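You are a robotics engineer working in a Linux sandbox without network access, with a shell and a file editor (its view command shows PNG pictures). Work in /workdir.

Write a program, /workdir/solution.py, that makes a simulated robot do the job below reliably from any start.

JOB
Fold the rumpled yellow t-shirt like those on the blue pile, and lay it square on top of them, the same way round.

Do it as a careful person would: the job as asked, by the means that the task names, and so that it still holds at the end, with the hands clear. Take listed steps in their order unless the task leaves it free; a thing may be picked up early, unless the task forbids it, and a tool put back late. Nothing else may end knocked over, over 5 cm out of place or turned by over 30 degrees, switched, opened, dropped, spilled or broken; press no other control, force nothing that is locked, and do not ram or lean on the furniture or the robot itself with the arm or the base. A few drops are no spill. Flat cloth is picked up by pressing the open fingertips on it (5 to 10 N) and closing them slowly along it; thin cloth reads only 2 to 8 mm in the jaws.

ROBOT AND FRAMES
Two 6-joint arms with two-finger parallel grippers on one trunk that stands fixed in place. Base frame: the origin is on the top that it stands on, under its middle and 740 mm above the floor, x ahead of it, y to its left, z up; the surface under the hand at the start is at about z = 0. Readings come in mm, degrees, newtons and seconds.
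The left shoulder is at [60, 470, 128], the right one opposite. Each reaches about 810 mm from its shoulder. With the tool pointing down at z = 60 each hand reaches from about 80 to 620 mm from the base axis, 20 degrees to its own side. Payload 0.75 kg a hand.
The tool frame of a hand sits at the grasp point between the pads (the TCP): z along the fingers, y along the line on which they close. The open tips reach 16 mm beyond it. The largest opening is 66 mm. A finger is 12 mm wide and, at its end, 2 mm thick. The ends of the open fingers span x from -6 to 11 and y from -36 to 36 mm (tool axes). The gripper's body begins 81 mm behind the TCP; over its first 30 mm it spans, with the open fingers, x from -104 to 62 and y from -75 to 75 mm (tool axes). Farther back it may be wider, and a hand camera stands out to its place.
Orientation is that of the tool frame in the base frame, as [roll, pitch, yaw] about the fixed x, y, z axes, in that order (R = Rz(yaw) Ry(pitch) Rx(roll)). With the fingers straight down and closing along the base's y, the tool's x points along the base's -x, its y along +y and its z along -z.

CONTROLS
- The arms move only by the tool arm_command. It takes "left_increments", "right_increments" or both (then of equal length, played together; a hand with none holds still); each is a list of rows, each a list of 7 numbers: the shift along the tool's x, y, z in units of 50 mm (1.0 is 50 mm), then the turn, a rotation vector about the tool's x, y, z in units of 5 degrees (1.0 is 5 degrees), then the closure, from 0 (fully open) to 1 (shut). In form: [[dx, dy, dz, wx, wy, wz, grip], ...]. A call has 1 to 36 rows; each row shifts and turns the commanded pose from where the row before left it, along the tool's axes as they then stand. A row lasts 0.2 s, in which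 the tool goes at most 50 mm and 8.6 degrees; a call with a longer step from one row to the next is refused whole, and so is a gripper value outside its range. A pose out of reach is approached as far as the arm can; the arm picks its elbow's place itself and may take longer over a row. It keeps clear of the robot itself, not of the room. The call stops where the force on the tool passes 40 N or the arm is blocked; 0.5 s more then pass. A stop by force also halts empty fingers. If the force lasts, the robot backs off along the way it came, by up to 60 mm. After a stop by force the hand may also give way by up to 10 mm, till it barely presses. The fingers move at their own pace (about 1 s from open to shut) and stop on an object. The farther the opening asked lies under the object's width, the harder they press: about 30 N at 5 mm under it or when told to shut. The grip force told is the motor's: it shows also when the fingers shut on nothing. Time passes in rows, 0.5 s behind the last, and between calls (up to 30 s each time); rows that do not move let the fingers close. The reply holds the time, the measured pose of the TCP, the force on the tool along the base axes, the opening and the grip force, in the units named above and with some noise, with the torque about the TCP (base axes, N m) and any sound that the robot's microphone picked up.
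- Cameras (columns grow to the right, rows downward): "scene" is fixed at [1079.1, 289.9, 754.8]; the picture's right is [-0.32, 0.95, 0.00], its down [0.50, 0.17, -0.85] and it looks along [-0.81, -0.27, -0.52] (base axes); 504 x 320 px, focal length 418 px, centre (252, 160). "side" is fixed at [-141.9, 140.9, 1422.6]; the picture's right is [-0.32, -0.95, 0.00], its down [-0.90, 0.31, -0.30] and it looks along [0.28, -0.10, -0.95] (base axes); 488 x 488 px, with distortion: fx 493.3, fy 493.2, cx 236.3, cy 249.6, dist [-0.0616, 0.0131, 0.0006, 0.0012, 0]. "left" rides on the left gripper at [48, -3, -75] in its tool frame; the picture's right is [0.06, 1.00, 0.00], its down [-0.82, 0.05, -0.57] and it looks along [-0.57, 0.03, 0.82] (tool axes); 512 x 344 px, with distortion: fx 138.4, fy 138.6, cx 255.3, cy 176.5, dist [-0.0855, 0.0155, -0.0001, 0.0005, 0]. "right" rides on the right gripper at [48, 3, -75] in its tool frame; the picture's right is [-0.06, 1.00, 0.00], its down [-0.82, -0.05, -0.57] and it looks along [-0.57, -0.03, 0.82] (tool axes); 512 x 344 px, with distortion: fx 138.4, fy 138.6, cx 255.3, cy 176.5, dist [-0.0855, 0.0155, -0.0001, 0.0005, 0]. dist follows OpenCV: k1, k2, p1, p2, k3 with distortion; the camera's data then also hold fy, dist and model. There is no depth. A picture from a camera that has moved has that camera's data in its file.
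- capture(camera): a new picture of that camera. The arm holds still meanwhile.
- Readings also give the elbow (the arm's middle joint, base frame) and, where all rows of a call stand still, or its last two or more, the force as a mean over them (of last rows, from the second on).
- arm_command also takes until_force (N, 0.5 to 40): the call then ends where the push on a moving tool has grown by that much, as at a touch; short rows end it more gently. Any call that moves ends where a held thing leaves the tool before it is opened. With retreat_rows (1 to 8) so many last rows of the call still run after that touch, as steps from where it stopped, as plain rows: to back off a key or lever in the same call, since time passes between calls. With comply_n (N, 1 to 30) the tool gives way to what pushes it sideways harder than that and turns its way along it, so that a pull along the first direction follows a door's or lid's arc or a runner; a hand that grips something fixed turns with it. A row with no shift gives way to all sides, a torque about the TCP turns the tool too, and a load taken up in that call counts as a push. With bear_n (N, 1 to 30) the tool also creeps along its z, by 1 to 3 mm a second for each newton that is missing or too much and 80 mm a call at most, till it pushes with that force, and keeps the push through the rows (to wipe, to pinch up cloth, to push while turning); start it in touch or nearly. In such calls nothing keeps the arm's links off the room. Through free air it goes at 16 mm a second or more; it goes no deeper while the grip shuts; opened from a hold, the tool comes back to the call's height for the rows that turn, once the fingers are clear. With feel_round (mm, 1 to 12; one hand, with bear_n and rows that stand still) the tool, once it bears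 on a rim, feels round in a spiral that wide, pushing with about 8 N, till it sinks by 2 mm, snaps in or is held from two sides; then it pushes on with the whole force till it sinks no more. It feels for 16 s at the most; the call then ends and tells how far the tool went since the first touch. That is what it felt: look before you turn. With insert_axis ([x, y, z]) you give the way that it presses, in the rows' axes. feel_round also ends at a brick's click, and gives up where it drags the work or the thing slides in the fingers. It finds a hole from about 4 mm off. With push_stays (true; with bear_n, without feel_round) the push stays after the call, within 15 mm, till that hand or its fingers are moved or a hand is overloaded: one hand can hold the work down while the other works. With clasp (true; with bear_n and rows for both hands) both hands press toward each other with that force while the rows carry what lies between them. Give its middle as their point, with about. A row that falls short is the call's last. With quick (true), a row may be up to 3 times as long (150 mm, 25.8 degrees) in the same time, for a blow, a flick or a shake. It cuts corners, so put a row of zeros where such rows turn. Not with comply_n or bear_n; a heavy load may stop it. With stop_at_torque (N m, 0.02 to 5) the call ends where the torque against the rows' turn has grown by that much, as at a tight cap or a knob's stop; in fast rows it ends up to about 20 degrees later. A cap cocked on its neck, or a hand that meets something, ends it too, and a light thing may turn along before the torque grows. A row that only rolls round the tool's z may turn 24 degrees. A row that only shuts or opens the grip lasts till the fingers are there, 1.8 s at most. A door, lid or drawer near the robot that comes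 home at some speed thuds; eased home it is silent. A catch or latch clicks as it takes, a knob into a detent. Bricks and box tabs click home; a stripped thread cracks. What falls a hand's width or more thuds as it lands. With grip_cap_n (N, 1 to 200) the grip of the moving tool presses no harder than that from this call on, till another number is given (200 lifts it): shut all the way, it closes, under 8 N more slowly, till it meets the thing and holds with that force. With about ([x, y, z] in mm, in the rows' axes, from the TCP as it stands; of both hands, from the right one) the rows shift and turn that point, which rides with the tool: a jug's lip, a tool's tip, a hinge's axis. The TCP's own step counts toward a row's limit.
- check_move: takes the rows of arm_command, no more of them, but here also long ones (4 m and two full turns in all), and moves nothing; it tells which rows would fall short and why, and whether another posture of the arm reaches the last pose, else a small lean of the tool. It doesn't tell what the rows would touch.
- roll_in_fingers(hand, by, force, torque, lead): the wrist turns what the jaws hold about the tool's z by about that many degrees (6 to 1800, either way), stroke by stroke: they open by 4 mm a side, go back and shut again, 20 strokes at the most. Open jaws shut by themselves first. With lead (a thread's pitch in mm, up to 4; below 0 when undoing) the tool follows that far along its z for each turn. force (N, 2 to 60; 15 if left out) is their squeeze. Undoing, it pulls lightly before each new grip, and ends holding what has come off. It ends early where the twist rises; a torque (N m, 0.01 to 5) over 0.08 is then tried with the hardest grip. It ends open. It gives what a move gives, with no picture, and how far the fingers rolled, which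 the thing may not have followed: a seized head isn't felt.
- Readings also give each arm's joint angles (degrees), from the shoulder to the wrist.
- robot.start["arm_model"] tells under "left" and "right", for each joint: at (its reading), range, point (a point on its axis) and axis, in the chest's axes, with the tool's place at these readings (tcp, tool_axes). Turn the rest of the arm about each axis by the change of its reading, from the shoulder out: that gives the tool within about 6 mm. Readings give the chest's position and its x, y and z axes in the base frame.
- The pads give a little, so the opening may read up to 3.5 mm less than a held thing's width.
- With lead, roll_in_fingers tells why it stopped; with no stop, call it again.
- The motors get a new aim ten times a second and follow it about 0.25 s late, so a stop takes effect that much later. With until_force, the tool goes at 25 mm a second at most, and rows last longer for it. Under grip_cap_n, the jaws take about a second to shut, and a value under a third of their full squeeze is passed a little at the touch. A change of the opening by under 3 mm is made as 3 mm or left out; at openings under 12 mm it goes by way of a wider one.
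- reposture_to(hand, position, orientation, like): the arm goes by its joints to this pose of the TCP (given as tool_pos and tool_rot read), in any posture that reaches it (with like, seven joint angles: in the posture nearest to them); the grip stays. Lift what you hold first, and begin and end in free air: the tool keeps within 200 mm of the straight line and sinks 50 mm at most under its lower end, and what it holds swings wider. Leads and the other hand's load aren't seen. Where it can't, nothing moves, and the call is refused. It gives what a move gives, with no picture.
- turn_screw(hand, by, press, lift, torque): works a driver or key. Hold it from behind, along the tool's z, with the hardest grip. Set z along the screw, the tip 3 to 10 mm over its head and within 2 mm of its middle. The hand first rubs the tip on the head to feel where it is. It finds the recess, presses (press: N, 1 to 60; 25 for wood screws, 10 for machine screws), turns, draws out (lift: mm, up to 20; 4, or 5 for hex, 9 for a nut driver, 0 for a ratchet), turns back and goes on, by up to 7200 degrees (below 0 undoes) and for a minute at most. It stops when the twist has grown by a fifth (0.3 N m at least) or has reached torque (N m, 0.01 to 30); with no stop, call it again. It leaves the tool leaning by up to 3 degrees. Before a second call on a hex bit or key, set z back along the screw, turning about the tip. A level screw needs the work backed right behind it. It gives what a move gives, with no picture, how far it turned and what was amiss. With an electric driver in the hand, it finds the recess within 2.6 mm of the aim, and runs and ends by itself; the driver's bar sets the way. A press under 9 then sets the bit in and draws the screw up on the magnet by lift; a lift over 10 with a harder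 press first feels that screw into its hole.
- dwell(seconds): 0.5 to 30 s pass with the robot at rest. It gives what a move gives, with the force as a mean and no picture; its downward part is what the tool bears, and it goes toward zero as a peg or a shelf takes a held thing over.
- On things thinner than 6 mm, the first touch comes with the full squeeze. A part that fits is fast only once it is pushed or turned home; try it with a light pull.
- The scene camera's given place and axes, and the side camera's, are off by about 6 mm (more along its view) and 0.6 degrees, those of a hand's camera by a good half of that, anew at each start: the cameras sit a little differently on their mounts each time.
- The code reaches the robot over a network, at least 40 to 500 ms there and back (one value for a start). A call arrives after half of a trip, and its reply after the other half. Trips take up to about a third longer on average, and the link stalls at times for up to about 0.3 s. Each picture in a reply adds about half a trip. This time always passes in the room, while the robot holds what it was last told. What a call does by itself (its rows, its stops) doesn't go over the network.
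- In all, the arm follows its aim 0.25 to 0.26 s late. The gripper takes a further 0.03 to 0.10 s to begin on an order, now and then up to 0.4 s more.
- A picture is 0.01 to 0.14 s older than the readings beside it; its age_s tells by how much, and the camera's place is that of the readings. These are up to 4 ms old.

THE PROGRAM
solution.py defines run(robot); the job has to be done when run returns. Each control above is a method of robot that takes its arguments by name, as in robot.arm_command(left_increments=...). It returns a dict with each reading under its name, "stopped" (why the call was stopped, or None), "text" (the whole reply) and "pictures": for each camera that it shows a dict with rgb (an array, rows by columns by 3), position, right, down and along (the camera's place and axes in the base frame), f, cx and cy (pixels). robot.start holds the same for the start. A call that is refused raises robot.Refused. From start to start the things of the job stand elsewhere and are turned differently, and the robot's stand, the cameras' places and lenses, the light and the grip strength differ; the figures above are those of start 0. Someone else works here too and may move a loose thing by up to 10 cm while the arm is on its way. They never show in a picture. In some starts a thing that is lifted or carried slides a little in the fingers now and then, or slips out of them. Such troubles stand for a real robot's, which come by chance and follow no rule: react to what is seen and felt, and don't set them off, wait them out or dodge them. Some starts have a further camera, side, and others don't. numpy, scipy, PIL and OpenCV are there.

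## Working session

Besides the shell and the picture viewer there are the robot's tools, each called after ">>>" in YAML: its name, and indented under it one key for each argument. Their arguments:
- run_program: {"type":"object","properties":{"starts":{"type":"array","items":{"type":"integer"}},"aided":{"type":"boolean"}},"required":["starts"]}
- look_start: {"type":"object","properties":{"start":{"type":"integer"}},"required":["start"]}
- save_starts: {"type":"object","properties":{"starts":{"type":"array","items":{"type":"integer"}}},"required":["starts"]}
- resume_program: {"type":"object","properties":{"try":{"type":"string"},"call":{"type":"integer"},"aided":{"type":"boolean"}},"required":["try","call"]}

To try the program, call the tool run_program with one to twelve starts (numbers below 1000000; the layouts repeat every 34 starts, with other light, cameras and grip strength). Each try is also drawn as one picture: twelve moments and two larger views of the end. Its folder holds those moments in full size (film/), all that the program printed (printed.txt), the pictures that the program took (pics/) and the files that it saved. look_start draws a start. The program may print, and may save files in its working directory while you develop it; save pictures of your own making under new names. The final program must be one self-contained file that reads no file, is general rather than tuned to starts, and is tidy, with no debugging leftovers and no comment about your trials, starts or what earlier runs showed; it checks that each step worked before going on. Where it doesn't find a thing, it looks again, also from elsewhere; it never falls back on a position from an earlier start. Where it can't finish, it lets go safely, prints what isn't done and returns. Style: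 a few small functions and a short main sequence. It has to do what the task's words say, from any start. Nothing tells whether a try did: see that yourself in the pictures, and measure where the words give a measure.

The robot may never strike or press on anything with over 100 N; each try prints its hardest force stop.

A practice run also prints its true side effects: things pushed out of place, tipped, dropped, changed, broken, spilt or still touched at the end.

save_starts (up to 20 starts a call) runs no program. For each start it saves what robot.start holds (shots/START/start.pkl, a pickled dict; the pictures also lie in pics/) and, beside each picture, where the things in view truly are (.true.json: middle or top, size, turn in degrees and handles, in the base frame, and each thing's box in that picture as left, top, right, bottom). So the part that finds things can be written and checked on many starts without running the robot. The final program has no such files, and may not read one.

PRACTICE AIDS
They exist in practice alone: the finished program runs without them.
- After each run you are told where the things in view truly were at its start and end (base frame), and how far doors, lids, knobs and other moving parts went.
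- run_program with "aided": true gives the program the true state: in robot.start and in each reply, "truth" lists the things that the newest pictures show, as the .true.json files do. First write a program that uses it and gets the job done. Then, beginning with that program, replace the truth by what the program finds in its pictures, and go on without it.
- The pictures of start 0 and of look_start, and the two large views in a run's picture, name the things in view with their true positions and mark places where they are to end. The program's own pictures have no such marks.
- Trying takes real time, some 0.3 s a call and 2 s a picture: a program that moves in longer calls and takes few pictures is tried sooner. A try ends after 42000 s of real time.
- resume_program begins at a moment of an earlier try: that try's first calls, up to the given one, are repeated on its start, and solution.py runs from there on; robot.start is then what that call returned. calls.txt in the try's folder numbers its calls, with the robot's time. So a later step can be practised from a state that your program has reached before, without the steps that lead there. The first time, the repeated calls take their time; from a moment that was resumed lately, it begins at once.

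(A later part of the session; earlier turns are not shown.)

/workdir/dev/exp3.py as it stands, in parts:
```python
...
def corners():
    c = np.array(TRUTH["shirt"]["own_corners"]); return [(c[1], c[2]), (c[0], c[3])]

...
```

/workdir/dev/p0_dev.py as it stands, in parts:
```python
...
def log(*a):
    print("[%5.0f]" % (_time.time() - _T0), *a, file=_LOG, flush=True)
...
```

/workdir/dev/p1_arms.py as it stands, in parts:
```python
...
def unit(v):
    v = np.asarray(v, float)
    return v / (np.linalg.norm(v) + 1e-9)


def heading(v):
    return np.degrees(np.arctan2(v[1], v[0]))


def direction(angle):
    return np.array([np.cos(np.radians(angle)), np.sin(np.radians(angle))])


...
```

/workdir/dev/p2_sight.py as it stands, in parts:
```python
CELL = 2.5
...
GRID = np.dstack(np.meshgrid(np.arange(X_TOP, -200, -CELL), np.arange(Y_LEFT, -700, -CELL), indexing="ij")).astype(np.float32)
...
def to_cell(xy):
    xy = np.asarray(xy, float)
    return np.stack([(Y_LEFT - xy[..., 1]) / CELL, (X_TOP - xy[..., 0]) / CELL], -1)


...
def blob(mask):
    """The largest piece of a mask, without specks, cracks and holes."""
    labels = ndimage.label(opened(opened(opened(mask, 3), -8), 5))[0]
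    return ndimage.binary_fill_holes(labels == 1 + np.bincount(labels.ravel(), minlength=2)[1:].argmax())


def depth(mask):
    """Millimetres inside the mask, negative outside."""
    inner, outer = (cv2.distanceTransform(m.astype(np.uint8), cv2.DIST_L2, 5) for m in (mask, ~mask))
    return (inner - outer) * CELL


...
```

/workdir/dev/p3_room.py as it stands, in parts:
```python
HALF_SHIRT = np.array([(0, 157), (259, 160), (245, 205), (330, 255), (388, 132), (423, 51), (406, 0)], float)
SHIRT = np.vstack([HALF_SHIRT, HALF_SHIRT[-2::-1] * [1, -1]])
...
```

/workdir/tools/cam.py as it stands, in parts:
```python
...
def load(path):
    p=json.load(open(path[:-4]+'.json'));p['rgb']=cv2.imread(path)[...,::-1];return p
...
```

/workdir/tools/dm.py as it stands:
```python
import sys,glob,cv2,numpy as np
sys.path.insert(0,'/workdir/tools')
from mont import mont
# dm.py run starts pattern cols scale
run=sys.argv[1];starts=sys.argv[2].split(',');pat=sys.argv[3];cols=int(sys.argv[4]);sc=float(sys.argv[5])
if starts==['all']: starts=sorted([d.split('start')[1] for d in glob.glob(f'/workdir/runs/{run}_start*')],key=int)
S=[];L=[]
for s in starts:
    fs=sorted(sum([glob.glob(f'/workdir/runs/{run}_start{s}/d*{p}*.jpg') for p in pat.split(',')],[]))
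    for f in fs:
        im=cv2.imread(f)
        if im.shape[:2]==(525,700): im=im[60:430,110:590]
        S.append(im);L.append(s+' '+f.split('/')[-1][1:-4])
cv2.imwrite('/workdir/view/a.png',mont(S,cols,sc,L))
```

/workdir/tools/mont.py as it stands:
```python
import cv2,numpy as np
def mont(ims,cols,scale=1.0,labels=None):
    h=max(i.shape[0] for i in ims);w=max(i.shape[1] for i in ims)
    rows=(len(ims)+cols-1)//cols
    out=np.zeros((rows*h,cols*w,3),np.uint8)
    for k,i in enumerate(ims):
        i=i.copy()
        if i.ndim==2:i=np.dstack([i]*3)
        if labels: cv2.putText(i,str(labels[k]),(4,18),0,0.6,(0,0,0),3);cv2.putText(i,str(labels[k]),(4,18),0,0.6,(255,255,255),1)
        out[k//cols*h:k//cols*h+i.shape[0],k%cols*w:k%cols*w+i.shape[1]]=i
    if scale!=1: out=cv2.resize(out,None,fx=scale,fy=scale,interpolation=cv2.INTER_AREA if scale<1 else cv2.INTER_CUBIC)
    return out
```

View /workdir/view/a.png

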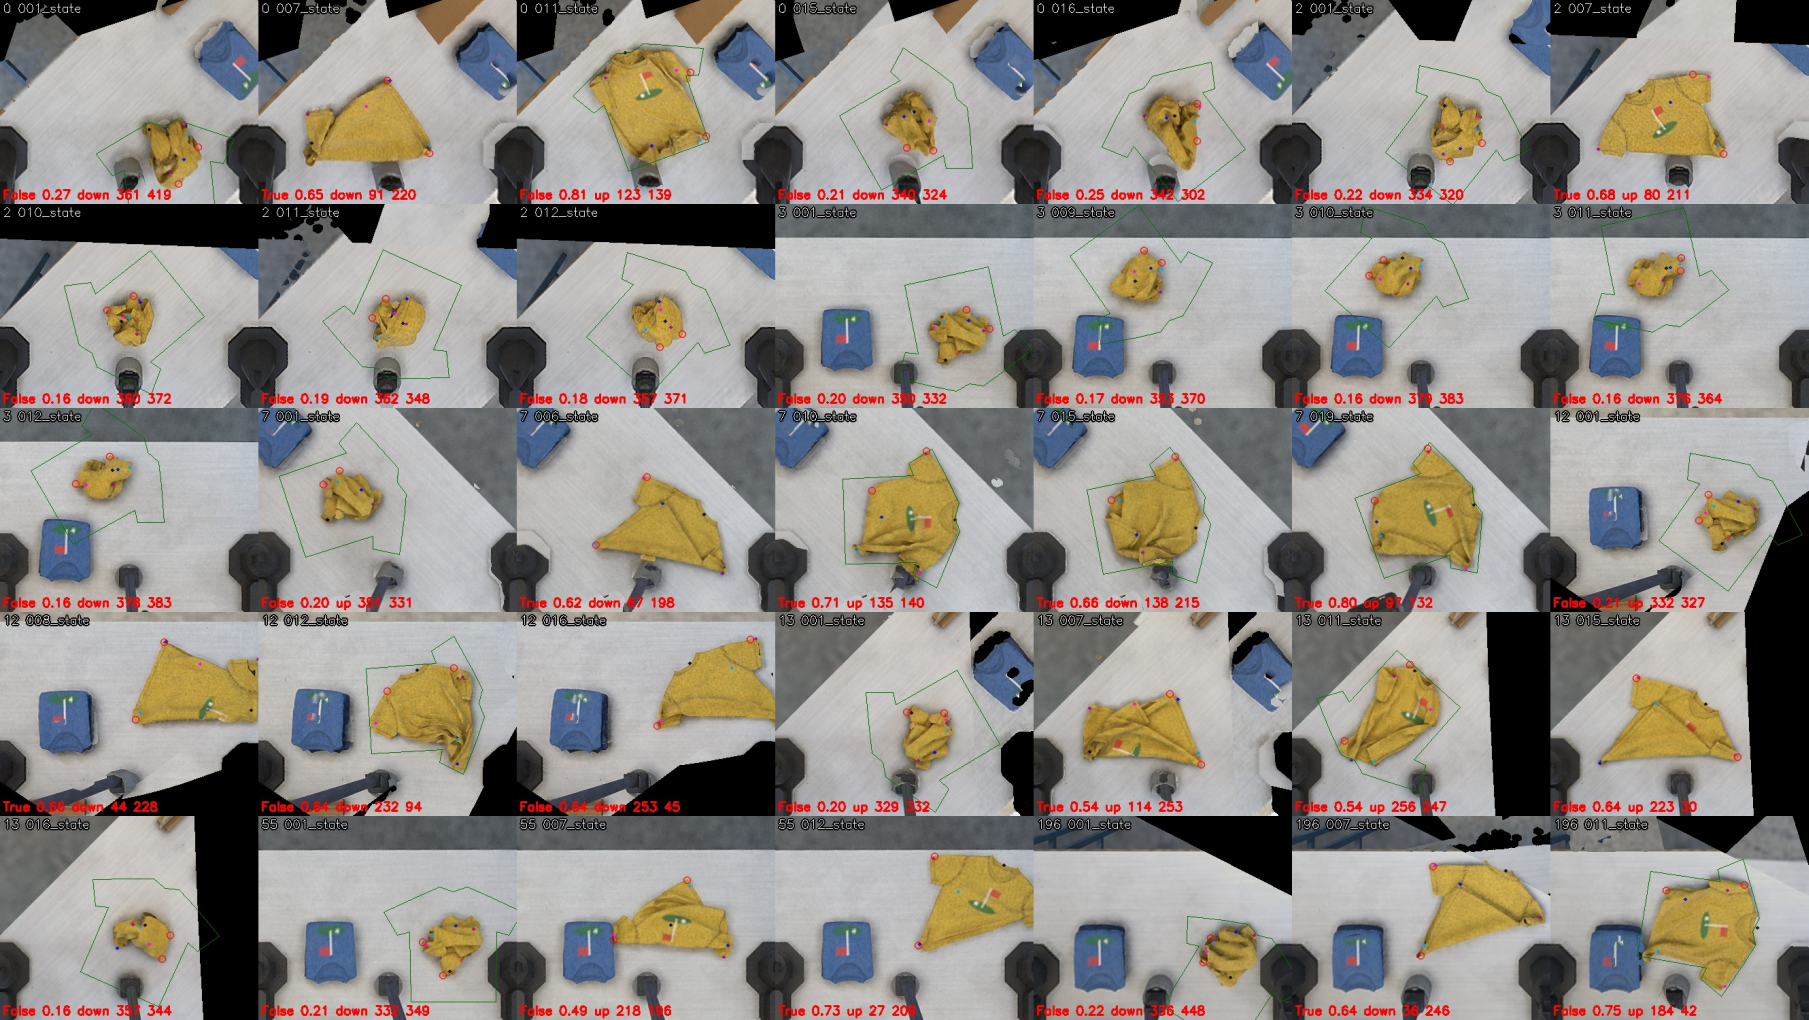

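```bash
cd /workdir; grep -n "truth" runs/034_start8/log.txt | head -5; grep -n -B12 -A6 "out of reach" runs/034_start2/log.txt | cut -c1-330 | head -50; python - <<'E'
import re,glob,ast,numpy as np
for d in sorted(glob.glob('/workdir/runs/034_start*'),key=lambda s:int(s.split('start')[1])):
    L=open(d+'/log.txt').read().split('\n'); T=None; pos={}; out=[]
    for l in L:
        l=l[8:]
        if l.startswith('truth'):
            m=re.match(r'truth (\[\[.*?\]\]) (\[.*?\])',l); T=np.array([p[:2] for p in ast.literal_eval(m[1])+[ast.literal_eval(m[2])]])
        for m in re.finditer(r'\| ([lr]) (\[.*?\])',l): pos[m[1]]=np.array(ast.literal_eval(m[2]))
        if l.startswith('closed') and T is not None:
            g=ast.literal_eval(l[7:]); s=''
            for h,w in g.items():
                dd=np.linalg.norm(T-pos[h[0]][:2],axis=1); k=dd.argmin(); s+='%s:%s+%d(%.1f) '%(h[0],['H1','H2','S1','S2','N'][k],dd[k],w)
            out.append(s.strip())
        if l.startswith('span'): out.append(l[:8])
        if l.startswith('state'): out.append('||')
    print(d.split('start')[1],'; '.join(out))
E
```

```text
11:[   17] truth [[262.0, -27.0, 2.0], [311.0, 50.0, 2.0], [313.0, 91.0, 1.0], [200.0, -53.0, 1.0]] [188.0, 123.0, 2.0] 0.2 73.0
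24:[  430] truth [[225.0, 353.0, 18.0], [272.0, 373.0, 79.0], [223.0, 239.0, 9.0], [263.0, 179.0, 1.0]] [154.0, 145.0, 2.0] 0.27 172.0
38:[  780] truth [[246.0, -233.0, 2.0], [254.0, -157.0, 3.0], [221.0, -233.0, 27.0], [267.0, -475.0, 65.0]] [230.0, -423.0, 163.0] 0.31 226.0
53:[ 1102] truth [[265.0, 382.0, 2.0], [270.0, 427.0, 173.0], [281.0, 194.0, 1.0], [127.0, 76.0, 1.0]] [305.0, 106.0, 4.0] 0.41 199.0
72:[ 1285] truth [[238.0, 6.0, 7.0], [83.0, 149.0, 4.0], [351.0, -42.0, 6.0], [71.0, -299.0, 9.0]] [181.0, -239.0, 8.0] 0.58 50.0
104-[ 2011] truth [[266.0, -39.0, 15.0], [208.0, 2.0, 82.0], [211.0, 22.0, 16.0], [148.0, -28.0, 1.0]] [196.0, 30.0, 2.0] 0.15 107.0
105-[ 2011] saved 10 state
106-[ 2013] t=189.4 | l [261, 478, 267] e[1, -2, 1] w65.9 F[3, 0, 3] | r [177, -84, 318] e[3, -5, 4] w65.9 F[-1, -5, -3]  
107-[ 2015] t=191.8 | l [260, 478, 266] e[0, -2, 0] w65.9 F[4, 0, 3] | r [206, 16, 160] e[0, 1, 5] w65.9 F[-2, -8, -3]  
108-[ 2034] t=193.8 | r [207, 20, 53] e[2, 6, 6] w65.9 F[-1, 1, 4]  
109-[ 2123] t=197.3 | r [206, 16, 44] e[1, 1, -3] w11.0 F[1, 4, 1]  
110-[ 2123] closed {'right': 11.0}
111-[ 2123] plan [237.5  62.5] -90 96
112-[ 2212] t=200.9 | l [260, 479, 266] e[0, -1, 0] w65.9 F[3, -2, 3] | r [226, 51, 486] e[-7, 2, -11] w10.7 F[0, 5, 3]  
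113-[ 2294] t=205.2 | r [240, -369, 150] e[3, -1, 4] w10.4 F[3, 2, 1]  
114-[ 2346] t=208.2 | l [197, 97, 312] e[-1, 7, -2] w65.9 F[-2, 5, -3]  
115-[ 2396] t=210.8 | l [192, -114, 177] e[4, 4, -1] w65.9 F[0, 7, 0]  
116:[ 2402] TROUBLE a part of the shirt lies out of reach
117-[ 2402] plan [200.  -12.5] 0 4
118-[ 2516] t=217.5 | l [254, 474, 264] e[-6, -6, -2] w65.9 F[-4, -1, -3] | r [204, -12, 93] e[4, 1, 7] w10.2 F[1, 0, 1]  
119-[ 2539] t=219.3 | r [201, -17, 202] e[1, -5, -14] w65.9 F[0, 0, -3]  
120-[ 2539] plan [ 250.  -162.5] 90 186
121-[ 2552] t=222.5 | l [258, 478, 265] e[-2, -2, -1] w65.9 F[-3, 0, -4] | r [254, -481, 262] e[-6, -1, -4] w65.9 F[-2, 0, -3]  
122-[ 2554] t=226.0 | l [259, 479, 266] e[-1, -1, 0] w65.9 F[-3, -1, -4] | r [212, -113, 353] e[-1, -5, 8] w65.9 F[-2, -4, -4]  
--
125-[ 2555] truth [[278.0, -70.0, 3.0], [135.0, 39.0, 15.0], [224.0, -26.0, 18.0], [185.0, -68.0, 1.0]] [188.0, -54.0, 23.0] 0.17 85.0
126-[ 2555] saved 11 state
127-[ 2556] t=228.2 | l [260, 480, 266] e[0, 0, 0] w65.9 F[-3, -1, -3] | r [181, -76, 320] e[1, 0, 5] w65.9 F[-1, -4, -5]  
128-[ 2558] t=230.4 | l [260, 480, 266] e[0, 0, 0] w65.9 F[-3, -1, -4] | r [199, -20, 155] e[1, 0, 0] w65.9 F[-1, -7, -2]  
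129-[ 2569] t=232.4 | r [202, -14, 52] e[4, 6, 5] w65.9 F[0, 1, 2]  
130-[ 2611] t=235.3 | r [199, -19, 44] e[1, 1, -3] w11.8 F[-1, 1, 0]  
131-[ 2611] closed {'right': 11.8}
132-[ 2611] plan [237.5  62.5] -90 96
133-[ 2668] t=239.1 | l [260, 480, 267] e[0, 0, 1] w65.9 F[-3, -1, -4] | r [225, 52, 484] e[-8, 3, -13] w11.7 F[0, 0, -3]  
134-[ 2727] t=243.3 | r [240, -369, 151] e[2, -2, 5] w11.4 F[2, 2, 1]  
135-[ 2767] t=246.4 | l [200, 97, 315] e[2, 6, 0] w65.9 F[-2, 4, -4]  
136-[ 2801] t=249.3 | l [195, -143, 179] e[3, 4, 0] w65.9 F[-2, 8, -1]  
137:[ 2805] TROUBLE a part of the shirt lies out of reach
138-[ 2805] plan [200.  -12.5] 0 4
139-[ 2887] t=255.9 | l [256, 474, 266] e[-4, -6, 0] w65.9 F[-3, -1, -5] | r [204, -14, 96] e[4, -2, 10] w11.4 F[0, 0, 1]  
140-[ 2904] t=257.8 | r [202, -15, 207] e[2, -2, -9] w65.8 F[0, -2, -2]  
141-[ 2905] plan [ 250.  -162.5] 90 186
142-[ 2911] t=261.0 | l [258, 477, 266] e[-2, -3, 0] w65.9 F[-3, -1, -3] | r [255, -481, 264] e[-5, -1, -2] w65.8 F[-2, 1, -3]  
143-[ 2912] state 0.179 down 357 371 [ 32. 102.] -42.0 False
144-[ 2912] truth [[267.0, -48.0, 4.0], [166.0, 2.0, 9.0], [238.0, -53.0, 10.0], [173.0, -89.0, 1.0]] [196.0, -71.0, 30.0] 0.15 96.0
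145-[ 2912] saved 12 state
146-[ 2914] t=264.7 | l [259, 479, 266] e[-1, -1, 0] w65.9 F[-3, -1, -3] | r [190, -71, 318] e[2, -5, 2] w65.8 F[-2, -5, -4]  
147-[ 2916] t=266.9 | l [260, 479, 266] e[0, -1, 0] w65.9 F[-4, -2, -3] | r [207, -21, 164] e[0, 1, 8] w65.8 F[0, -2, 0]  
148-[ 2924] t=269.0 | r [209, -17, 50] e[1, 6, 3] w65.8 F[-1, 1, 2]  
149-[ 2956] t=271.8 | r [208, -21, 44] e[0, 2, -3] w12.8 F[-1, 0, 0]  
150-[ 2956] closed {'right': 12.8}
151-[ 2956] plan [237.5  62.5] -90 96
152-[ 3003] t=275.6 | l [261, 480, 266] e[1, 0, 0] w65.9 F[-3, -3, -4] | r [230, 49, 482] e[-3, 0, -15] w12.6 F[1, 3, 0]  
153-[ 3045] t=279.8 | r [239, -367, 153] e[2, 1, 7] w12.6 F[3, 2, 1]  
154-[ 3074] t=282.8 | l [202, 97, 316] e[4, 6, 2] w65.9 F[-2, 4, -4]  
0 ||; r:H1+64(9.4); l:S2+41(3.4); r:H2+16(4.2); span 423; l:N+80(3.9); span 343; r:H2+22(3.4); span 370; ||; r:H2+21(3.9) l:H1+17(3.1); ||; r:H1+75(0.0); r:H1+72(4.2); l:S2+35(0.0); l:S2+40(0.0); l:N+49(0.0); ||; r:H1+19(10.4); ||; r:N+10(12.7)
1 ||; r:H1+50(6.5); l:N+8(2.9); r:H1+8(4.0); span 382; l:S1+13(2.2); span 421; r:H1+20(3.2); span 441; ||; r:H1+14(3.6) l:S2+20(3.6); ||; r:H2+44(2.5) l:S1+2(2.9); ||; r:H1+19(2.2) l:S2+11(2.5); ||; r:H2+23(3.6) l:S1+4(3.2); ||; r:H1+29(3.6) l:S2+12(3.2); ||; r:H2+36(2.9) l:S1+7(3.6)
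2 ||; r:H1+73(7.4); l:S2+17(4.3); r:H2+25(4.6); span 397; l:S2+16(2.9); span 378; r:H2+24(5.0); span 392; ||; r:H2+25(7.0) l:S1+66(5.0); ||; r:S1+7(11.0); ||; r:S1+25(11.8); ||; r:S1+43(12.8)
3 ||; r:H1+69(8.0); r:N+31(4.0); l:H2+21(2.5); span 356; r:N+9(0.0); r:N+9(0.0); r:N+7(0.0); ||; l:N+35(8.5); ||; l:S2+30(12.2); ||; l:S2+13(10.5); ||; l:S2+21(10.8)
4 ||; l:H1+65(8.6); r:S2+19(2.6); l:H2+31(4.2); span 409; r:S2+25(3.1); span 383; l:H2+17(3.5); span 432; ||; l:H2+14(3.7) r:S1+17(2.9); ||; l:H1+37(3.1) r:S2+6(3.3); ||; l:H2+19(3.1) r:S1+2(0.0); r:S1+13(3.1); ||; l:H1+19(2.6) r:S2+9(3.1); ||; l:H2+78(0.0); l:H2+81(4.2); r:S2+12(3.3); l:H1+33(4.8); span 380; r:S1+32(7.0); span 412; l:H1+11(3.1); span 399
7 ||; l:H1+62(8.1); r:S2+30(3.2); l:H2+30(4.4); span 417; r:S2+14(2.6); span 438; ||; l:H2+28(3.8) r:S1+13(2.0); ||; l:H1+79(5.3) r:S2+4(0.0); r:S2+1(1.8); ||; l:H2+19(4.2) r:S1+4(1.3); ||; l:H1+63(4.6) r:S2+13(0.0); r:S2+13(0.0); r:S2+16(0.0)
8 ||; l:H2+62(8.8); r:N+25(2.9); l:H2+21(3.4); span 352; r:S2+92(2.9); span 429; ||; l:H2+8(3.4) r:S1+18(3.6); ||; l:H1+12(2.6) r:S2+12(2.9); ||; l:H2+20(2.6) r:S1+43(3.4); ||; l:H1+31(3.1) r:S2+21(2.9); ||; l:H2+28(3.4) r:S1+6(2.9); ||; l:H1+29(4.4) r:S2+15(3.4)
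12 ||; r:H1+59(6.1); r:N+67(4.1); l:H2+52(6.1); span 316; r:N+19(0.0); r:N+31(2.6); span 351; l:H2+22(3.2); span 386; ||; l:H2+13(4.1) r:H1+7(3.2); ||; l:S1+114(0.0); l:S1+119(5.8); r:H1+34(2.9); l:S1+17(2.3); span 430; ||; r:H2+81(0.0); r:H2+79(6.1); r:S1+17(4.9); l:H1+33(2.3); span 408; r:S1+25(2.3); span 407; l:H1+25(2.9); span 449
13 ||; r:H2+71(9.4); l:N+34(1.4); r:H2+36(2.9); span 413; l:N+38(2.9); span 393; r:H2+51(3.2); span 366; ||; r:H2+25(4.0) l:H1+9(3.2); ||; r:S1+89(0.0); r:S1+81(3.4); l:H1+17(1.8); r:S1+18(4.1); span 429; ||; r:H2+95(0.0); r:H2+95(7.0); ||; r:H2+22(11.0)
17 ||; l:H1+63(8.2); r:S2+13(2.7); l:H2+20(7.0); span 423; r:S2+14(3.5); span 440; ||; l:H2+15(3.9) r:S1+20(4.3); ||; l:H1+64(3.5) r:S2+15(2.7); ||; l:H2+29(4.3) r:S1+16(2.7); ||; l:H1+37(3.1) r:S2+14(3.5); ||; l:H2+24(3.1) r:S1+12(3.1); ||; l:H1+28(2.7) r:S2+21(4.3)
55 ||; r:H1+64(7.7); r:S2+22(7.0); l:S1+14(4.5); span 400; r:H1+19(3.5); span 397; l:S1+25(4.5); span 385; ||; r:N+114(0.0); r:N+112(8.0); r:S1+22(3.8); l:H1+30(4.5); span 422; r:S1+14(3.5); span 439; ||; l:H1+21(4.5) r:S2+25(4.5)
196 ||; r:H1+45(6.8); r:S1+34(7.0); l:H2+20(5.6); span 382; r:S2+17(3.1); span 391; l:H2+10(3.6); span 419; ||; l:H2+14(4.9) r:S1+24(3.6); ||; l:H1+97(0.0); l:H1+100(3.2); r:S1+27(1.0); l:H2+5(4.2); span 412; r:N+18(3.6); span 399; l:H2+11(3.4); span 395
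```

```bash
cd /workdir; ls runs/034_start2/pics | tr '\n' ' ' | cut -c1-1500; echo; python tools/dm.py 034 0,3,7,12,13,2 sight 11 0.68
```

```text
000_left.json 000_left.png 000_right.json 000_right.png 000_scene.json 000_scene.png 000_side.json 000_side.png 001_scene.json 001_scene.png 003_left.json 003_left.png 004_right.json 004_right.png 007_left.json 007_left.png 008_right.json 008_right.png 010_right.json 010_right.png 013_right.json 013_right.png 015_scene.json 015_scene.png 017_right.json 017_right.png 020_right.json 020_right.png 029_left.json 029_left.png 032_left.json 032_left.png 034_left.json 034_left.png 046_right.json 046_right.png 048_right.json 048_right.png 051_right.json 051_right.png 062_left.json 062_left.png 064_left.json 064_left.png 067_left.json 067_left.png 077_right.json 077_right.png 079_right.json 079_right.png 082_right.json 082_right.png 088_scene.json 088_scene.png 093_scene.json 093_scene.png 095_left.json 095_left.png 098_right.json 098_right.png 099_left.json 099_left.png 108_scene.json 108_scene.png 110_right.json 110_right.png 119_left.json 119_left.png 121_left.json 121_left.png 126_scene.json 126_scene.png 128_right.json 128_right.png 130_right.json 130_right.png 138_left.json 138_left.png 141_left.json 141_left.png 145_scene.json 145_scene.png 147_right.json 147_right.png 155_left.json 155_left.png 157_left.json 157_left.png 162_scene.json 162_scene.png 
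```

View /workdir/view/a.png

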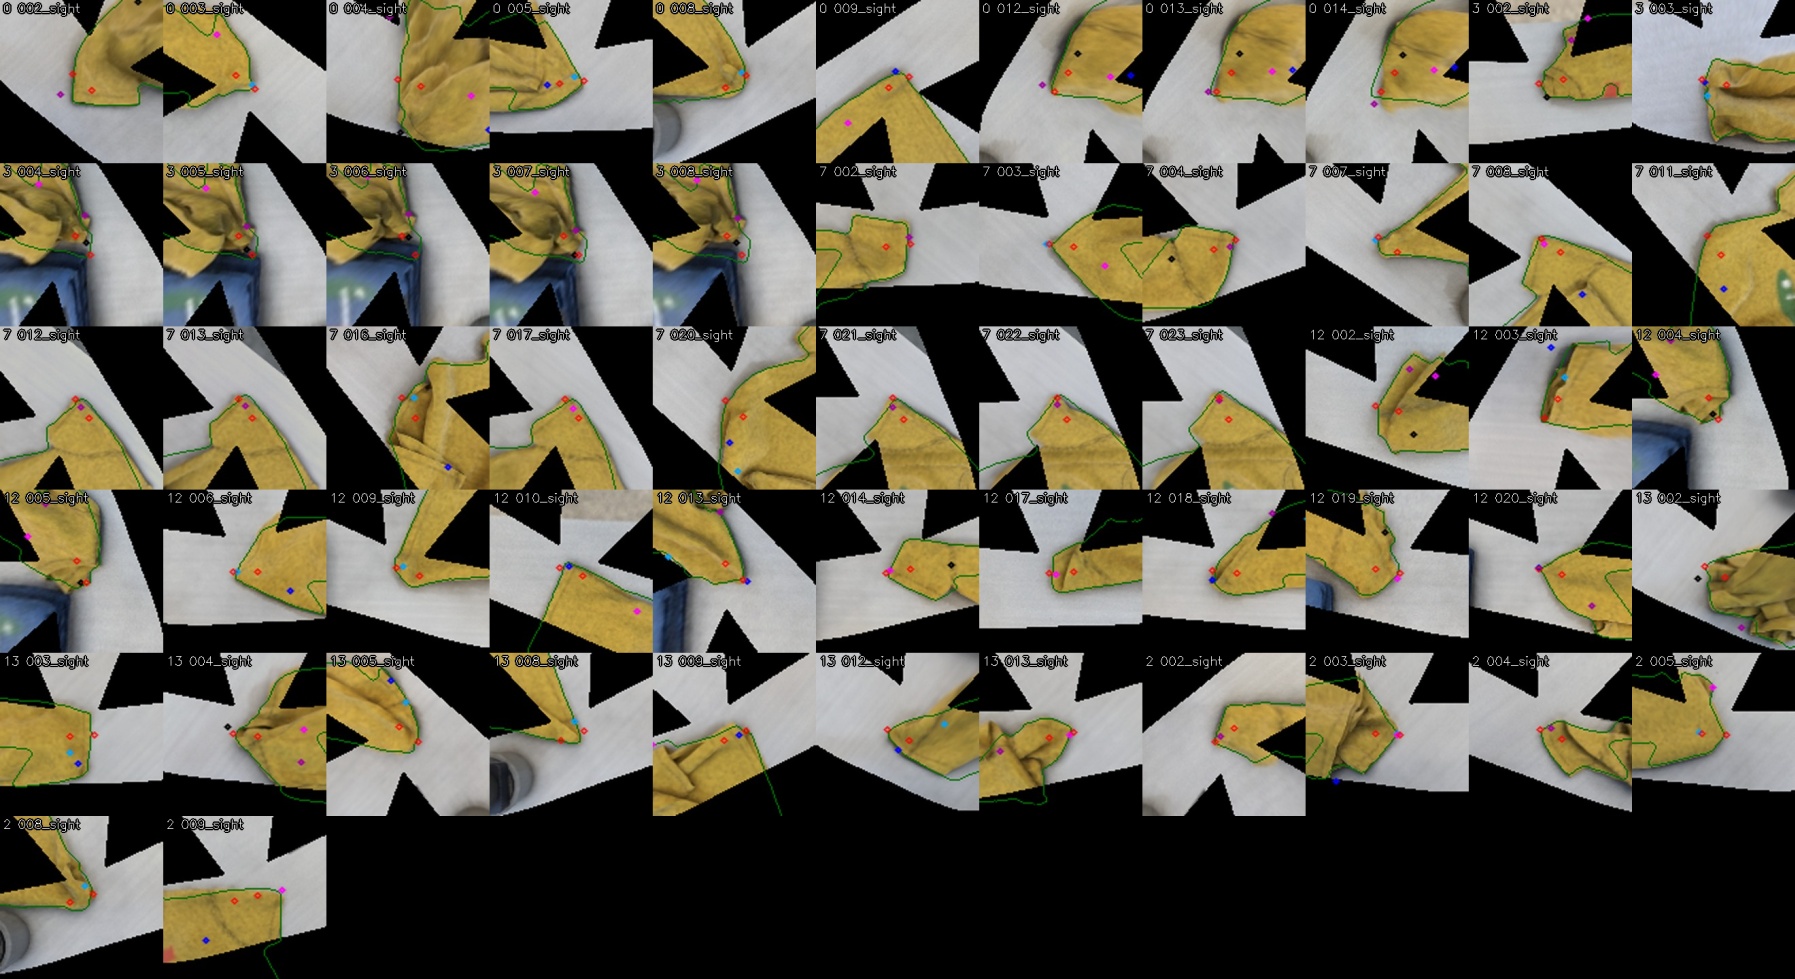

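```bash
cd /workdir
for s in 7 4; do grep -B3 "closed {'left': [0-9.]*, 'right'\|closed {'right'" runs/034_start$s/log.txt | grep -v "^--" | tail -36 | cut -c1-200; echo; done; python - <<'E'
import json,glob,collections
c={}
for f in glob.glob('/workdir/shots/*/pics/*.true.json'):
    d=json.load(open(f))
    for x in (d if isinstance(d,list) else d.get('things',[])):
        if 'sign' in x['name']: c[int(f.split('/')[3])]=(x.get('centre'),x.get('size'))
for k in sorted(c): print(k,c[k])
E
```

```text
[  495] sight {'right': array([-7.5,  2.5])}
[  532] t=57.0 | r [248, 92, 22] e[-1, 2, 4] w46.0 F[0, 0, 2]  
[  642] t=63.4 | r [250, 95, 21] e[1, 5, 4] w3.2 F[1, 5, 9]  
[  642] closed {'right': 3.2}
[ 1250] sight {'right': array([-7.5,  2.5])}
[ 1269] t=120.0 | r [290, 32, 22] e[5, 0, 4] w46.5 F[1, 0, 1]  
[ 1290] t=122.4 | r [285, 36, 16] e[0, 4, -2] w2.6 F[2, 5, 8]  
[ 1290] closed {'right': 2.6}
[ 1433] sight {'left': array([-7.5,  0. ]), 'right': array([10. ,  2.5])}
[ 1442] t=152.4 | l [122, 162, 23] e[3, -6, 5] w40.0 F[1, 0, 4] | r [365, -4, 22] e[0, 0, 4] w39.6 F[-3, -2, 2]  
[ 1484] t=155.2 | l [120, 162, 22] e[1, -5, 4] w3.8 F[0, -2, 10] | r [367, -2, 16] e[2, 1, -2] w2.0 F[2, 6, 9]  
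[ 1484] closed {'left': 3.8, 'right': 2.0}
[ 1823] sight {'left': array([-7.5, -2.5]), 'right': array([ 5. , -2.5])}
[ 1843] t=189.5 | l [309, 105, 23] e[4, 1, 5] w40.5 F[-1, 1, 10] | r [459, -83, 25] e[3, -1, 7] w39.6 F[1, 0, 2]  
[ 1875] t=192.0 | l [304, 100, 23] e[-1, -3, 5] w5.3 F[0, -1, 10] | r [457, -82, 14] e[1, 0, -4] w0.0 F[-3, -3, 10]  
[ 1875] closed {'left': 5.3, 'right': 0.0}
[ 1947] sight {'right': array([5., 0.])}
[ 1990] t=198.8 | r [451, -80, 28] e[2, 0, 10] w40.3 F[1, 1, 3]  
[ 2040] t=201.3 | r [451, -78, 14] e[2, 2, -3] w1.8 F[-1, -1, 8]  
[ 2040] closed {'right': 1.8}
[ 2258] sight {'left': array([-10.,  -5.]), 'right': array([ 5. , -2.5])}
[ 2265] t=235.1 | l [272, 168, 26] e[4, -2, 8] w40.0 F[1, -1, 3] | r [440, -47, 23] e[5, -2, 5] w40.1 F[0, 1, 2]  
[ 2335] t=241.5 | l [268, 164, 19] e[0, -5, 1] w4.2 F[0, 0, 8] | r [436, -43, 15] e[2, 1, -3] w1.3 F[4, 3, 10]  
[ 2335] closed {'left': 4.2, 'right': 1.3}
[ 2467] sight {'left': array([-7.5,  0. ]), 'right': array([  2.5, -10. ])}
[ 2474] t=270.0 | l [273, 153, 24] e[3, -3, 6] w40.1 F[1, -1, 3] | r [469, -41, 23] e[4, -1, 6] w40.3 F[0, 0, 1]  
[ 2499] t=272.9 | l [269, 149, 21] e[-1, -7, 3] w4.6 F[0, -1, 8] | r [466, -38, 11] e[1, 2, -6] w0.0 F[-2, -4, 10]  
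[ 2499] closed {'left': 4.6, 'right': 0.0}
[ 2537] sight {'right': array([ 5. , -7.5])}
[ 2558] t=279.6 | r [463, -41, 23] e[3, -2, 6] w39.8 F[0, 0, 2]  
[ 2574] t=281.6 | r [460, -38, 12] e[0, 1, -5] w0.0 F[-1, -1, 2]  
[ 2574] closed {'right': 0.0}
[ 2608] sight {'right': array([ 5. , -7.5])}
[ 2628] t=288.3 | r [456, -41, 26] e[3, -1, 9] w40.4 F[1, 0, 2]  
[ 2652] t=291.2 | r [454, -36, 11] e[0, 3, -6] w0.0 F[-4, -6, 10]  
[ 2652] closed {'right': 0.0}

[  388] sight {'right': array([-2.5,  0. ])}
[  421] t=46.3 | r [276, 67, 24] e[6, 0, 6] w45.5 F[1, 1, 2]  
[  454] t=48.2 | r [271, 72, 19] e[1, 6, 1] w2.6 F[2, 7, 9]  
[  454] closed {'right': 2.6}
[  998] sight {'right': array([ 2.5, -2.5])}
[ 1014] t=98.0 | r [286, 96, 24] e[-4, 2, 8] w45.3 F[-3, -10, 4]  
[ 1036] t=99.9 | r [288, 100, 25] e[-2, 6, 8] w3.1 F[-3, -4, 9]  
[ 1036] closed {'right': 3.1}
[ 1409] sight {'left': array([-12.5,   7.5]), 'right': array([-2.5, -5. ])}
[ 1416] t=150.0 | l [83, 174, 22] e[5, -7, 4] w39.2 F[0, 0, 2] | r [326, 4, 24] e[1, 2, 6] w39.8 F[1, 2, 2]  
[ 1522] t=156.2 | l [81, 175, 17] e[3, -6, -1] w3.7 F[0, -1, 10] | r [326, 4, 19] e[1, 1, 1] w2.9 F[-2, -2, 9]  
[ 1522] closed {'left': 3.7, 'right': 2.9}
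[ 1706] sight {'left': array([-17.5,  10. ]), 'right': array([-7.5, -7.5])}
[ 1714] t=183.8 | l [295, 162, 24] e[7, -3, 6] w40.3 F[1, 0, 2] | r [458, -79, 25] e[-1, 8, 7] w39.6 F[1, 1, 2]  
[ 1736] t=185.7 | l [289, 159, 18] e[1, -6, 0] w3.1 F[-1, -2, 8] | r [459, -82, 18] e[0, 6, 0] w3.3 F[3, 5, 10]  
[ 1736] closed {'left': 3.1, 'right': 3.3}
[ 1866] sight {'left': array([-12.5,  12.5]), 'right': array([-7.5, -7.5])}
[ 1873] t=213.6 | l [362, 144, 21] e[4, -1, 3] w40.5 F[1, -1, 3] | r [458, -65, 23] e[5, 1, 5] w39.6 F[2, 1, 2]  
[ 1890] t=215.6 | l [358, 138, 17] e[-1, -8, -1] w3.1 F[-1, -1, 9] | r [453, -61, 17] e[0, 5, -1] w0.0 F[5, 5, 10]  
[ 1890] closed {'left': 3.1, 'right': 0.0}
[ 1915] sight {'right': array([5. , 2.5])}
[ 1930] t=220.7 | r [460, -53, 28] e[1, 4, 10] w39.6 F[2, 1, 2]  
[ 1951] t=222.9 | r [459, -52, 17] e[0, 6, -1] w3.1 F[-1, 1, 10]  
[ 1951] closed {'right': 3.1}
[ 2132] sight {'left': array([-20.,  10.]), 'right': array([-10. ,  -7.5])}
[ 2138] t=249.8 | l [293, 148, 25] e[6, -3, 7] w40.5 F[1, -2, 3] | r [449, -122, 23] e[1, 4, 5] w39.8 F[0, 1, 1]  
[ 2166] t=251.7 | l [288, 146, 16] e[0, -6, -2] w2.6 F[-1, -2, 10] | r [448, -123, 18] e[0, 3, 0] w3.1 F[-2, -1, 11]  
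[ 2166] closed {'left': 2.6, 'right': 3.1}
[ 2503] sight {'right': array([-5. , -7.5])}
[ 2523] t=313.2 | r [194, 140, 20] e[10, -3, 6] w45.8 F[-4, -11, 4]  
[ 2550] t=315.6 | r [187, 149, 17] e[3, 5, 3] w3.3 F[-2, -11, 8]  
[ 2550] closed {'right': 3.3}
[ 2918] sight {'right': array([-2.5, -2.5])}
[ 2931] t=366.0 | r [283, 63, 22] e[2, 3, 4] w45.8 F[0, 4, 6]  
[ 2992] t=372.2 | r [283, 65, 22] e[2, 4, 4] w7.0 F[1, 5, 9]  
[ 2992] closed {'right': 7.0}

7 ([332.0, 658.0, 71.0], [240.0, 60.0, 142.0])
11 ([332.0, 658.0, 71.0], [240.0, 60.0, 142.0])
14 ([332.0, 658.0, 71.0], [240.0, 60.0, 142.0])
16 ([332.0, 658.0, 71.0], [240.0, 60.0, 142.0])
17 ([262.0, 587.0, 71.0], [240.0, 60.0, 142.0])
20 ([332.0, 658.0, 71.0], [240.0, 60.0, 142.0])
23 ([332.0, 658.0, 71.0], [240.0, 60.0, 142.0])
24 ([332.0, 658.0, 71.0], [240.0, 60.0, 142.0])
29 ([332.0, 658.0, 71.0], [240.0, 60.0, 142.0])
32 ([332.0, 658.0, 71.0], [240.0, 60.0, 142.0])
140 ([332.0, 658.0, 71.0], [240.0, 60.0, 142.0])
1002 ([332.0, 658.0, 71.0], [240.0, 60.0, 142.0])
1003 ([262.0, 587.0, 71.0], [240.0, 60.0, 142.0])
2004 ([332.0, 658.0, 71.0], [240.0, 60.0, 142.0])
5005 ([332.0, 658.0, 71.0], [240.0, 60.0, 142.0])
31337 ([332.0, 658.0, 71.0], [240.0, 60.0, 142.0])
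```

```bash
cd /workdir; grep -n -B22 -A8 "closed {'left': 0.0}" runs/034_start0/log.txt | cut -c1-210 | head -60; grep -n "capture" runs/034_start0/calls.txt | awk '{print $1,$2,$3,$4,$5,$6}' | sed -n 28,50p
```

```text
107-[ 1803] t=168.2 | l [257, 480, 272] e[-3, 0, 6] w65.8 F[-3, 0, -4] | r [218, -86, 310] e[2, -5, -5] w63.7 F[-2, -4, -4]  
108-[ 1811] t=169.8 | l [260, 480, 270] e[0, 0, 4] w65.8 F[-3, 0, -2] | r [165, -43, 158] e[5, -3, 3] w63.7 F[1, 0, 2]  
109-[ 1820] t=171.6 | r [163, -38, 49] e[3, 2, 2] w63.7 F[1, 2, 2]  
110-[ 1831] t=173.8 | r [162, -39, 46] e[2, 1, -1] w0.0 F[0, 0, 3]  
111-[ 1831] closed {'right': 0.0}
112-[ 1839] t=175.3 | r [158, -41, 164] e[-2, -1, -13] w66.0 F[0, 1, -2]  
113-[ 1846] t=176.8 | l [261, 480, 270] e[1, 0, 4] w65.8 F[0, 0, 2] | r [210, -77, 313] e[-7, 4, -2] w66.0 F[-1, 0, -3]  
114-[ 1856] t=178.6 | l [260, 480, 268] e[0, 0, 2] w65.8 F[2, 0, 3] | r [164, -43, 143] e[4, -3, 13] w66.0 F[1, 1, 3]  
115-[ 1865] t=180.4 | r [162, -40, 26] e[2, 0, 4] w66.0 F[1, 1, 2]  
116-[ 1937] t=186.4 | r [159, -37, 20] e[-1, 3, -2] w4.2 F[-1, 3, 10]  
117-[ 1937] closed {'right': 4.2}
118-[ 1937] plan [237.5  62.5] -90 96
119-[ 1975] t=190.0 | l [261, 480, 266] e[1, 0, 0] w65.8 F[2, 0, 2] | r [226, 63, 478] e[-7, 14, -19] w4.2 F[0, 0, -3]  
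120-[ 2018] t=194.0 | r [240, -375, 164] e[2, -7, 18] w4.2 F[2, 3, 2]  
121-[ 2053] t=196.8 | l [199, 94, 308] e[1, 3, -7] w65.8 F[-1, 4, -4]  
122-[ 2080] t=198.7 | l [177, -53, 182] e[3, -2, 1] w65.8 F[0, -1, 3]  
123-[ 2115] t=201.1 | l [238, -129, 85] e[-2, 2, -9] w65.8 F[-5, 8, 1]  
124-[ 2117] truth [[205.0, -302.0, 39.0], [196.0, -400.0, 2.0], [203.0, -265.0, 1.0], [187.0, -141.0, 1.0]] [244.0, -206.0, 2.0] 0.25 169.0
125-[ 2117] saved 12 sight
126-[ 2117] sight {'left': array([-2.5, 20. ])}
127-[ 2146] t=203.0 | l [210, -163, 20] e[10, 0, 8] w46.3 F[-3, 9, 7]  
128-[ 2187] t=205.4 | l [208, -169, 19] e[8, -5, 7] w0.0 F[-1, 6, 10]  
129:[ 2187] closed {'left': 0.0}
130-[ 2207] t=206.8 | l [224, -127, 95] e[-7, -6, -24] w40.0 F[4, -10, -1]  
131-[ 2224] t=208.1 | l [236, -136, 96] e[-6, 1, 2] w66.0 F[-5, 7, 1]  
132-[ 2225] truth [[206.0, -315.0, 30.0], [195.0, -400.0, 3.0], [203.0, -277.0, 1.0], [164.0, -159.0, 1.0]] [234.0, -218.0, 2.0] 0.25 169.0
133-[ 2225] saved 13 sight
134-[ 2225] sight {'left': array([-15. ,  12.5])}
135-[ 2250] t=210.0 | l [198, -178, 20] e[8, 0, 8] w45.5 F[-2, 10, 6]  
136-[ 2278] t=212.0 | l [197, -182, 20] e[6, -4, 8] w0.0 F[-1, 8, 8]  
137:[ 2278] closed {'left': 0.0}
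138-[ 2294] t=213.4 | l [217, -140, 95] e[-4, -5, -24] w40.0 F[4, -9, -1]  
139-[ 2306] t=214.7 | l [241, -139, 94] e[-4, 1, 2] w66.0 F[-6, 8, -1]  
140-[ 2307] truth [[207.0, -323.0, 25.0], [195.0, -400.0, 3.0], [203.0, -285.0, 1.0], [141.0, -174.0, 1.0]] [229.0, -227.0, 2.0] 0.24 169.0
141-[ 2307] saved 14 sight
142-[ 2307] sight {'left': array([-20. ,   7.5])}
143-[ 2323] t=216.7 | l [194, -191, 21] e[6, -2, 9] w45.5 F[-3, 10, 6]  
144-[ 2350] t=218.7 | l [192, -194, 20] e[4, -5, 8] w0.0 F[-1, 11, 9]  
145:[ 2350] closed {'left': 0.0}
146-[ 2369] t=220.0 | l [212, -153, 95] e[-6, -6, -24] w40.0 F[5, -10, 0]  
147-[ 2369] TROUBLE the shirt could not be pinched
148-[ 2369] plan [200.  -12.5] 0 4
149-[ 2427] t=226.7 | l [249, 477, 275] e[-11, -3, 9] w66.0 F[-2, -1, -3] | r [200, -16, 90] e[0, -4, 4] w4.2 F[0, 1, 2]  
150-[ 2444] t=228.3 | r [201, -14, 204] e[1, -1, -12] w65.8 F[-1, -4, -3]  
151-[ 2445] plan [ 225. -175.] 85 196
152-[ 2455] t=231.2 | l [257, 478, 271] e[-3, -2, 5] w66.0 F[-2, -1, -1] | r [256, -478, 272] e[-4, 2, 6] w65.8 F[-1, 0, -3]  
153-[ 2457] t=234.1 | l [195, 118, 343] e[1, 5, -2] w66.0 F[-2, 4, -4] | r [259, -479, 272] e[-1, 1, 6] w65.8 F[-2, 2, -2]  
83:83 150.9 s capture  
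87:87 160.8 s capture  
89:89 164.4 s capture  
91:91 168.3 s capture  
97:97 176.9 s capture  
104:104 196.9 s capture  
106:106 198.7 s capture  
108:108 201.1 s capture  
113:113 208.1 s capture  
118:118 214.8 s capture  
125:125 231.3 s capture  
127:127 234.1 s capture  
129:129 237.5 s capture  
136:136 254.0 s capture  
138:138 255.8 s capture  
142:142 266.1 s capture  
144:144 269.7 s capture  
146:146 271.7 s capture  
153:153 288.3 s capture  
155:155 290.4 s capture  
159:159 300.8 s capture  
```

```bash
cd /workdir
mkdir -p work; cat > work/fit.py <<'E'
from scipy.optimize import least_squares

def dotted(corners):
    """Points every 12 mm along a line through the corners, and the same points 20 mm to its right."""
    points = np.array([(p + unit(q - p) * s, p + unit(q - p) * s + 20 * direction(heading(q - p) - 90))
                       for p, q in zip(corners, corners[1:]) for s in np.arange(0, np.linalg.norm(q - p), 12)])
    return points[:, 0], points[:, 1]


def sample(field, points):
    return ndimage.map_coordinates(field, np.moveaxis(to_cell(points)[..., ::-1], -1, 0), order=1, mode="nearest")


def fit(mask, corners):
    """The frame in which a line through the corners follows the mask's outline best, and its mean distance from that."""
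    points, inner = dotted(corners)
    field, middle = depth(mask), points.mean(0)
    places = GRID[::6, ::6][field[::6, ::6] > -40]
    scores = np.array([(np.minimum(np.abs(sample(field, places[:, None] + f(points - middle))), 30)
                        + 30 * (sample(field, places[:, None] + f(inner - middle)) < -20)).mean(1)
                       for f in (Frame((0, 0), a) for a in range(0, 360, 8))])
    turn, place = np.unravel_index(scores.argmin(), scores.shape)
    best = least_squares(lambda x: sample(field, Frame(x[:2], x[2])(points - middle)), np.r_[places[place], 8.0 * turn],
                         loss="cauchy", f_scale=6, diff_step=None, x_scale=[3, 3, 1])
    return Frame(Frame(best.x[:2], best.x[2])(-middle), best.x[2]), best.fun
E
cat > work/tfit.py <<'E'
import sys,glob,time
sys.path.insert(0,'/workdir/tools')
from mont import mont
src=''.join(open('/workdir/dev/'+f).read() for f in ('p1_arms.py','p2_sight.py','p3_room.py'))+open('/workdir/work/fit.py').read()
exec(src)
def load(f):
    im=cv2.imread(f); full=np.full(GRID.shape[:2]+(3,),190,np.uint8); full[70:370,90:470]=im
    b,g,r=np.moveaxis(full.astype(np.float32)+3,2,0); w=(np.minimum(r,g)-b)/np.maximum(r,g)*(g>0.62*r)*(g<1.03*r)*(r>40)
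    return full,blob(w>0.33)
S=[];L=[]
for f in sorted(glob.glob('/workdir/runs/034_start*/d*_state.jpg')):
    full,m=load(f)
    if m.sum()*CELL**2<55000: continue
    t=time.time(); res=[]
    for s in (1,-1):
        c=(np.vstack([(0,90),HALF_SHIRT[:5]])*[1,s])[::s]
        fr,r=fit(m,c); res.append((np.sqrt((np.minimum(np.abs(r),40)**2).mean()),s,fr,c))
    ff,r=fit(m,np.vstack([SHIRT,SHIRT[:1]])); e=np.sqrt((np.minimum(np.abs(r),40)**2).mean())
    res.sort(key=lambda x:x[0])
    for (sc,s,fr,c),col in zip(res,((255,0,0),(0,0,0))): cv2.polylines(full,[np.round(to_cell(fr(c))).astype(np.int32)],False,col,2 if col[0] else 1)
    S.append(full[70:350,110:470]); L.append(f.split('start')[1][:-10]+' %.0f %.0f F%.0f'%(res[0][0],res[1][0],e))
print(time.time()-t)
cv2.imwrite('/workdir/view/a.png',mont(S,8,0.66,L))
E
python work/tfit.py
```

```text
0.8829376697540283
```

View /workdir/view/a.png

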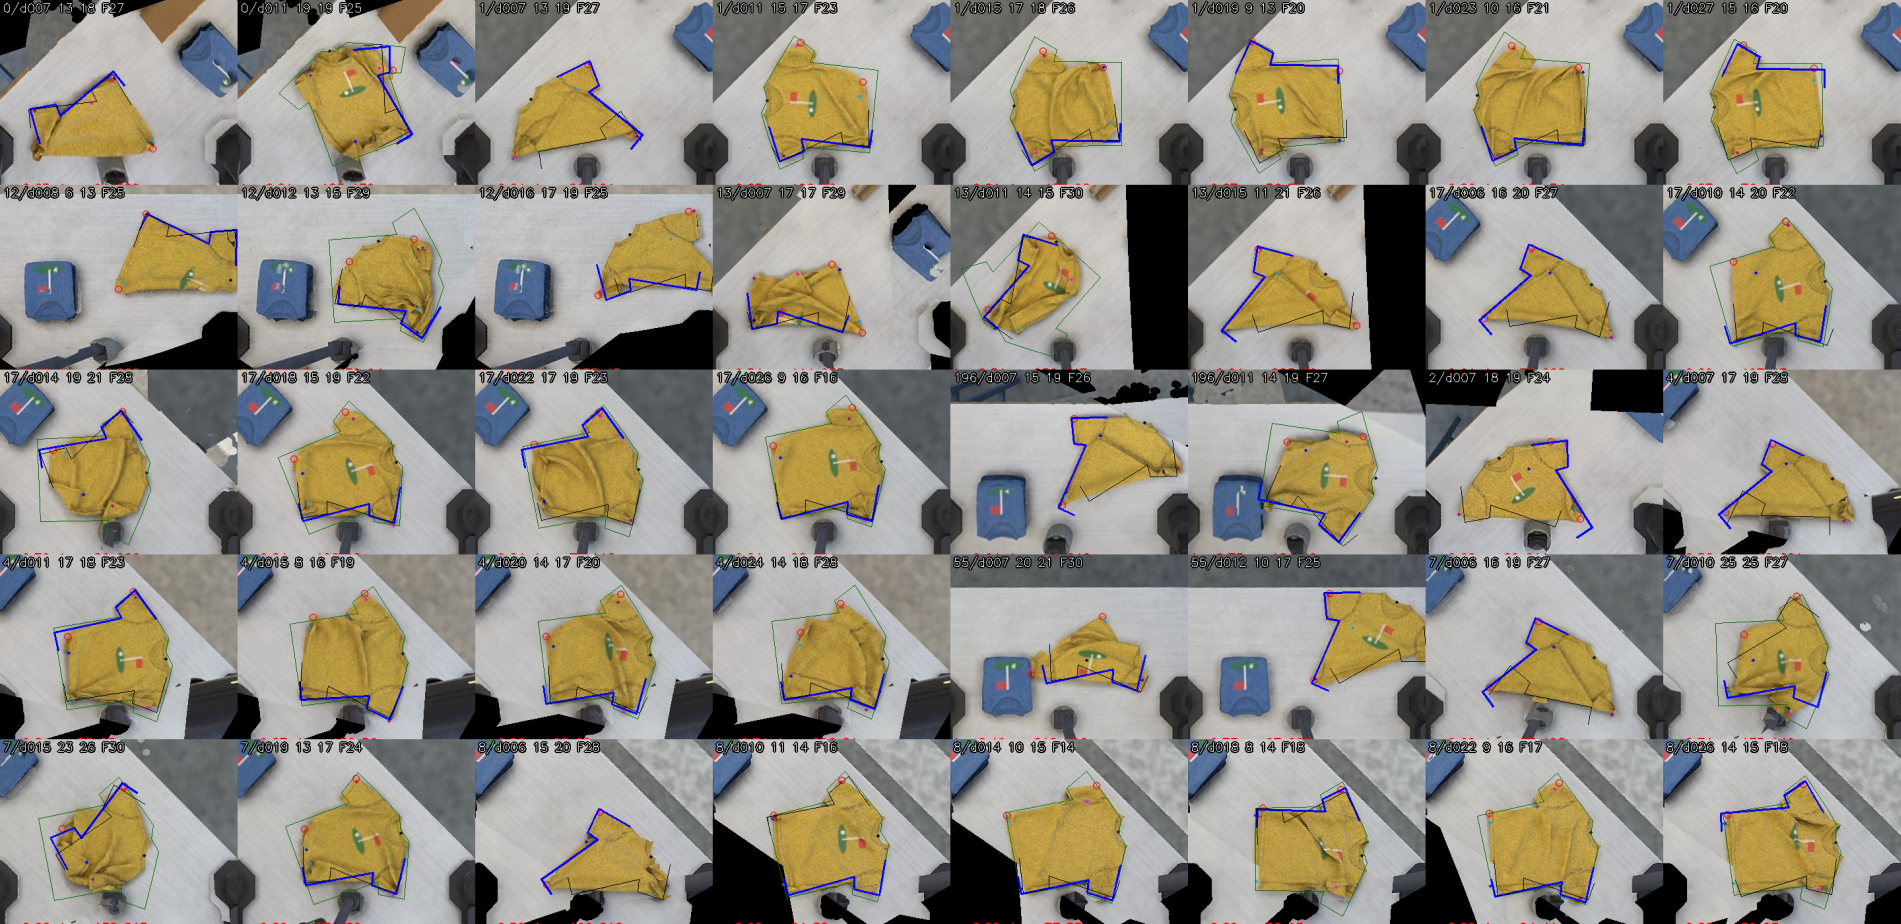

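```bash
cd /workdir; sed -i 's/np.vstack(\[(0,90),HALF_SHIRT\[:5\]\])/np.vstack([(8,140),HALF_SHIRT[:5]])/' work/tfit.py; python work/tfit.py
```

```text
0.7218992710113525
```

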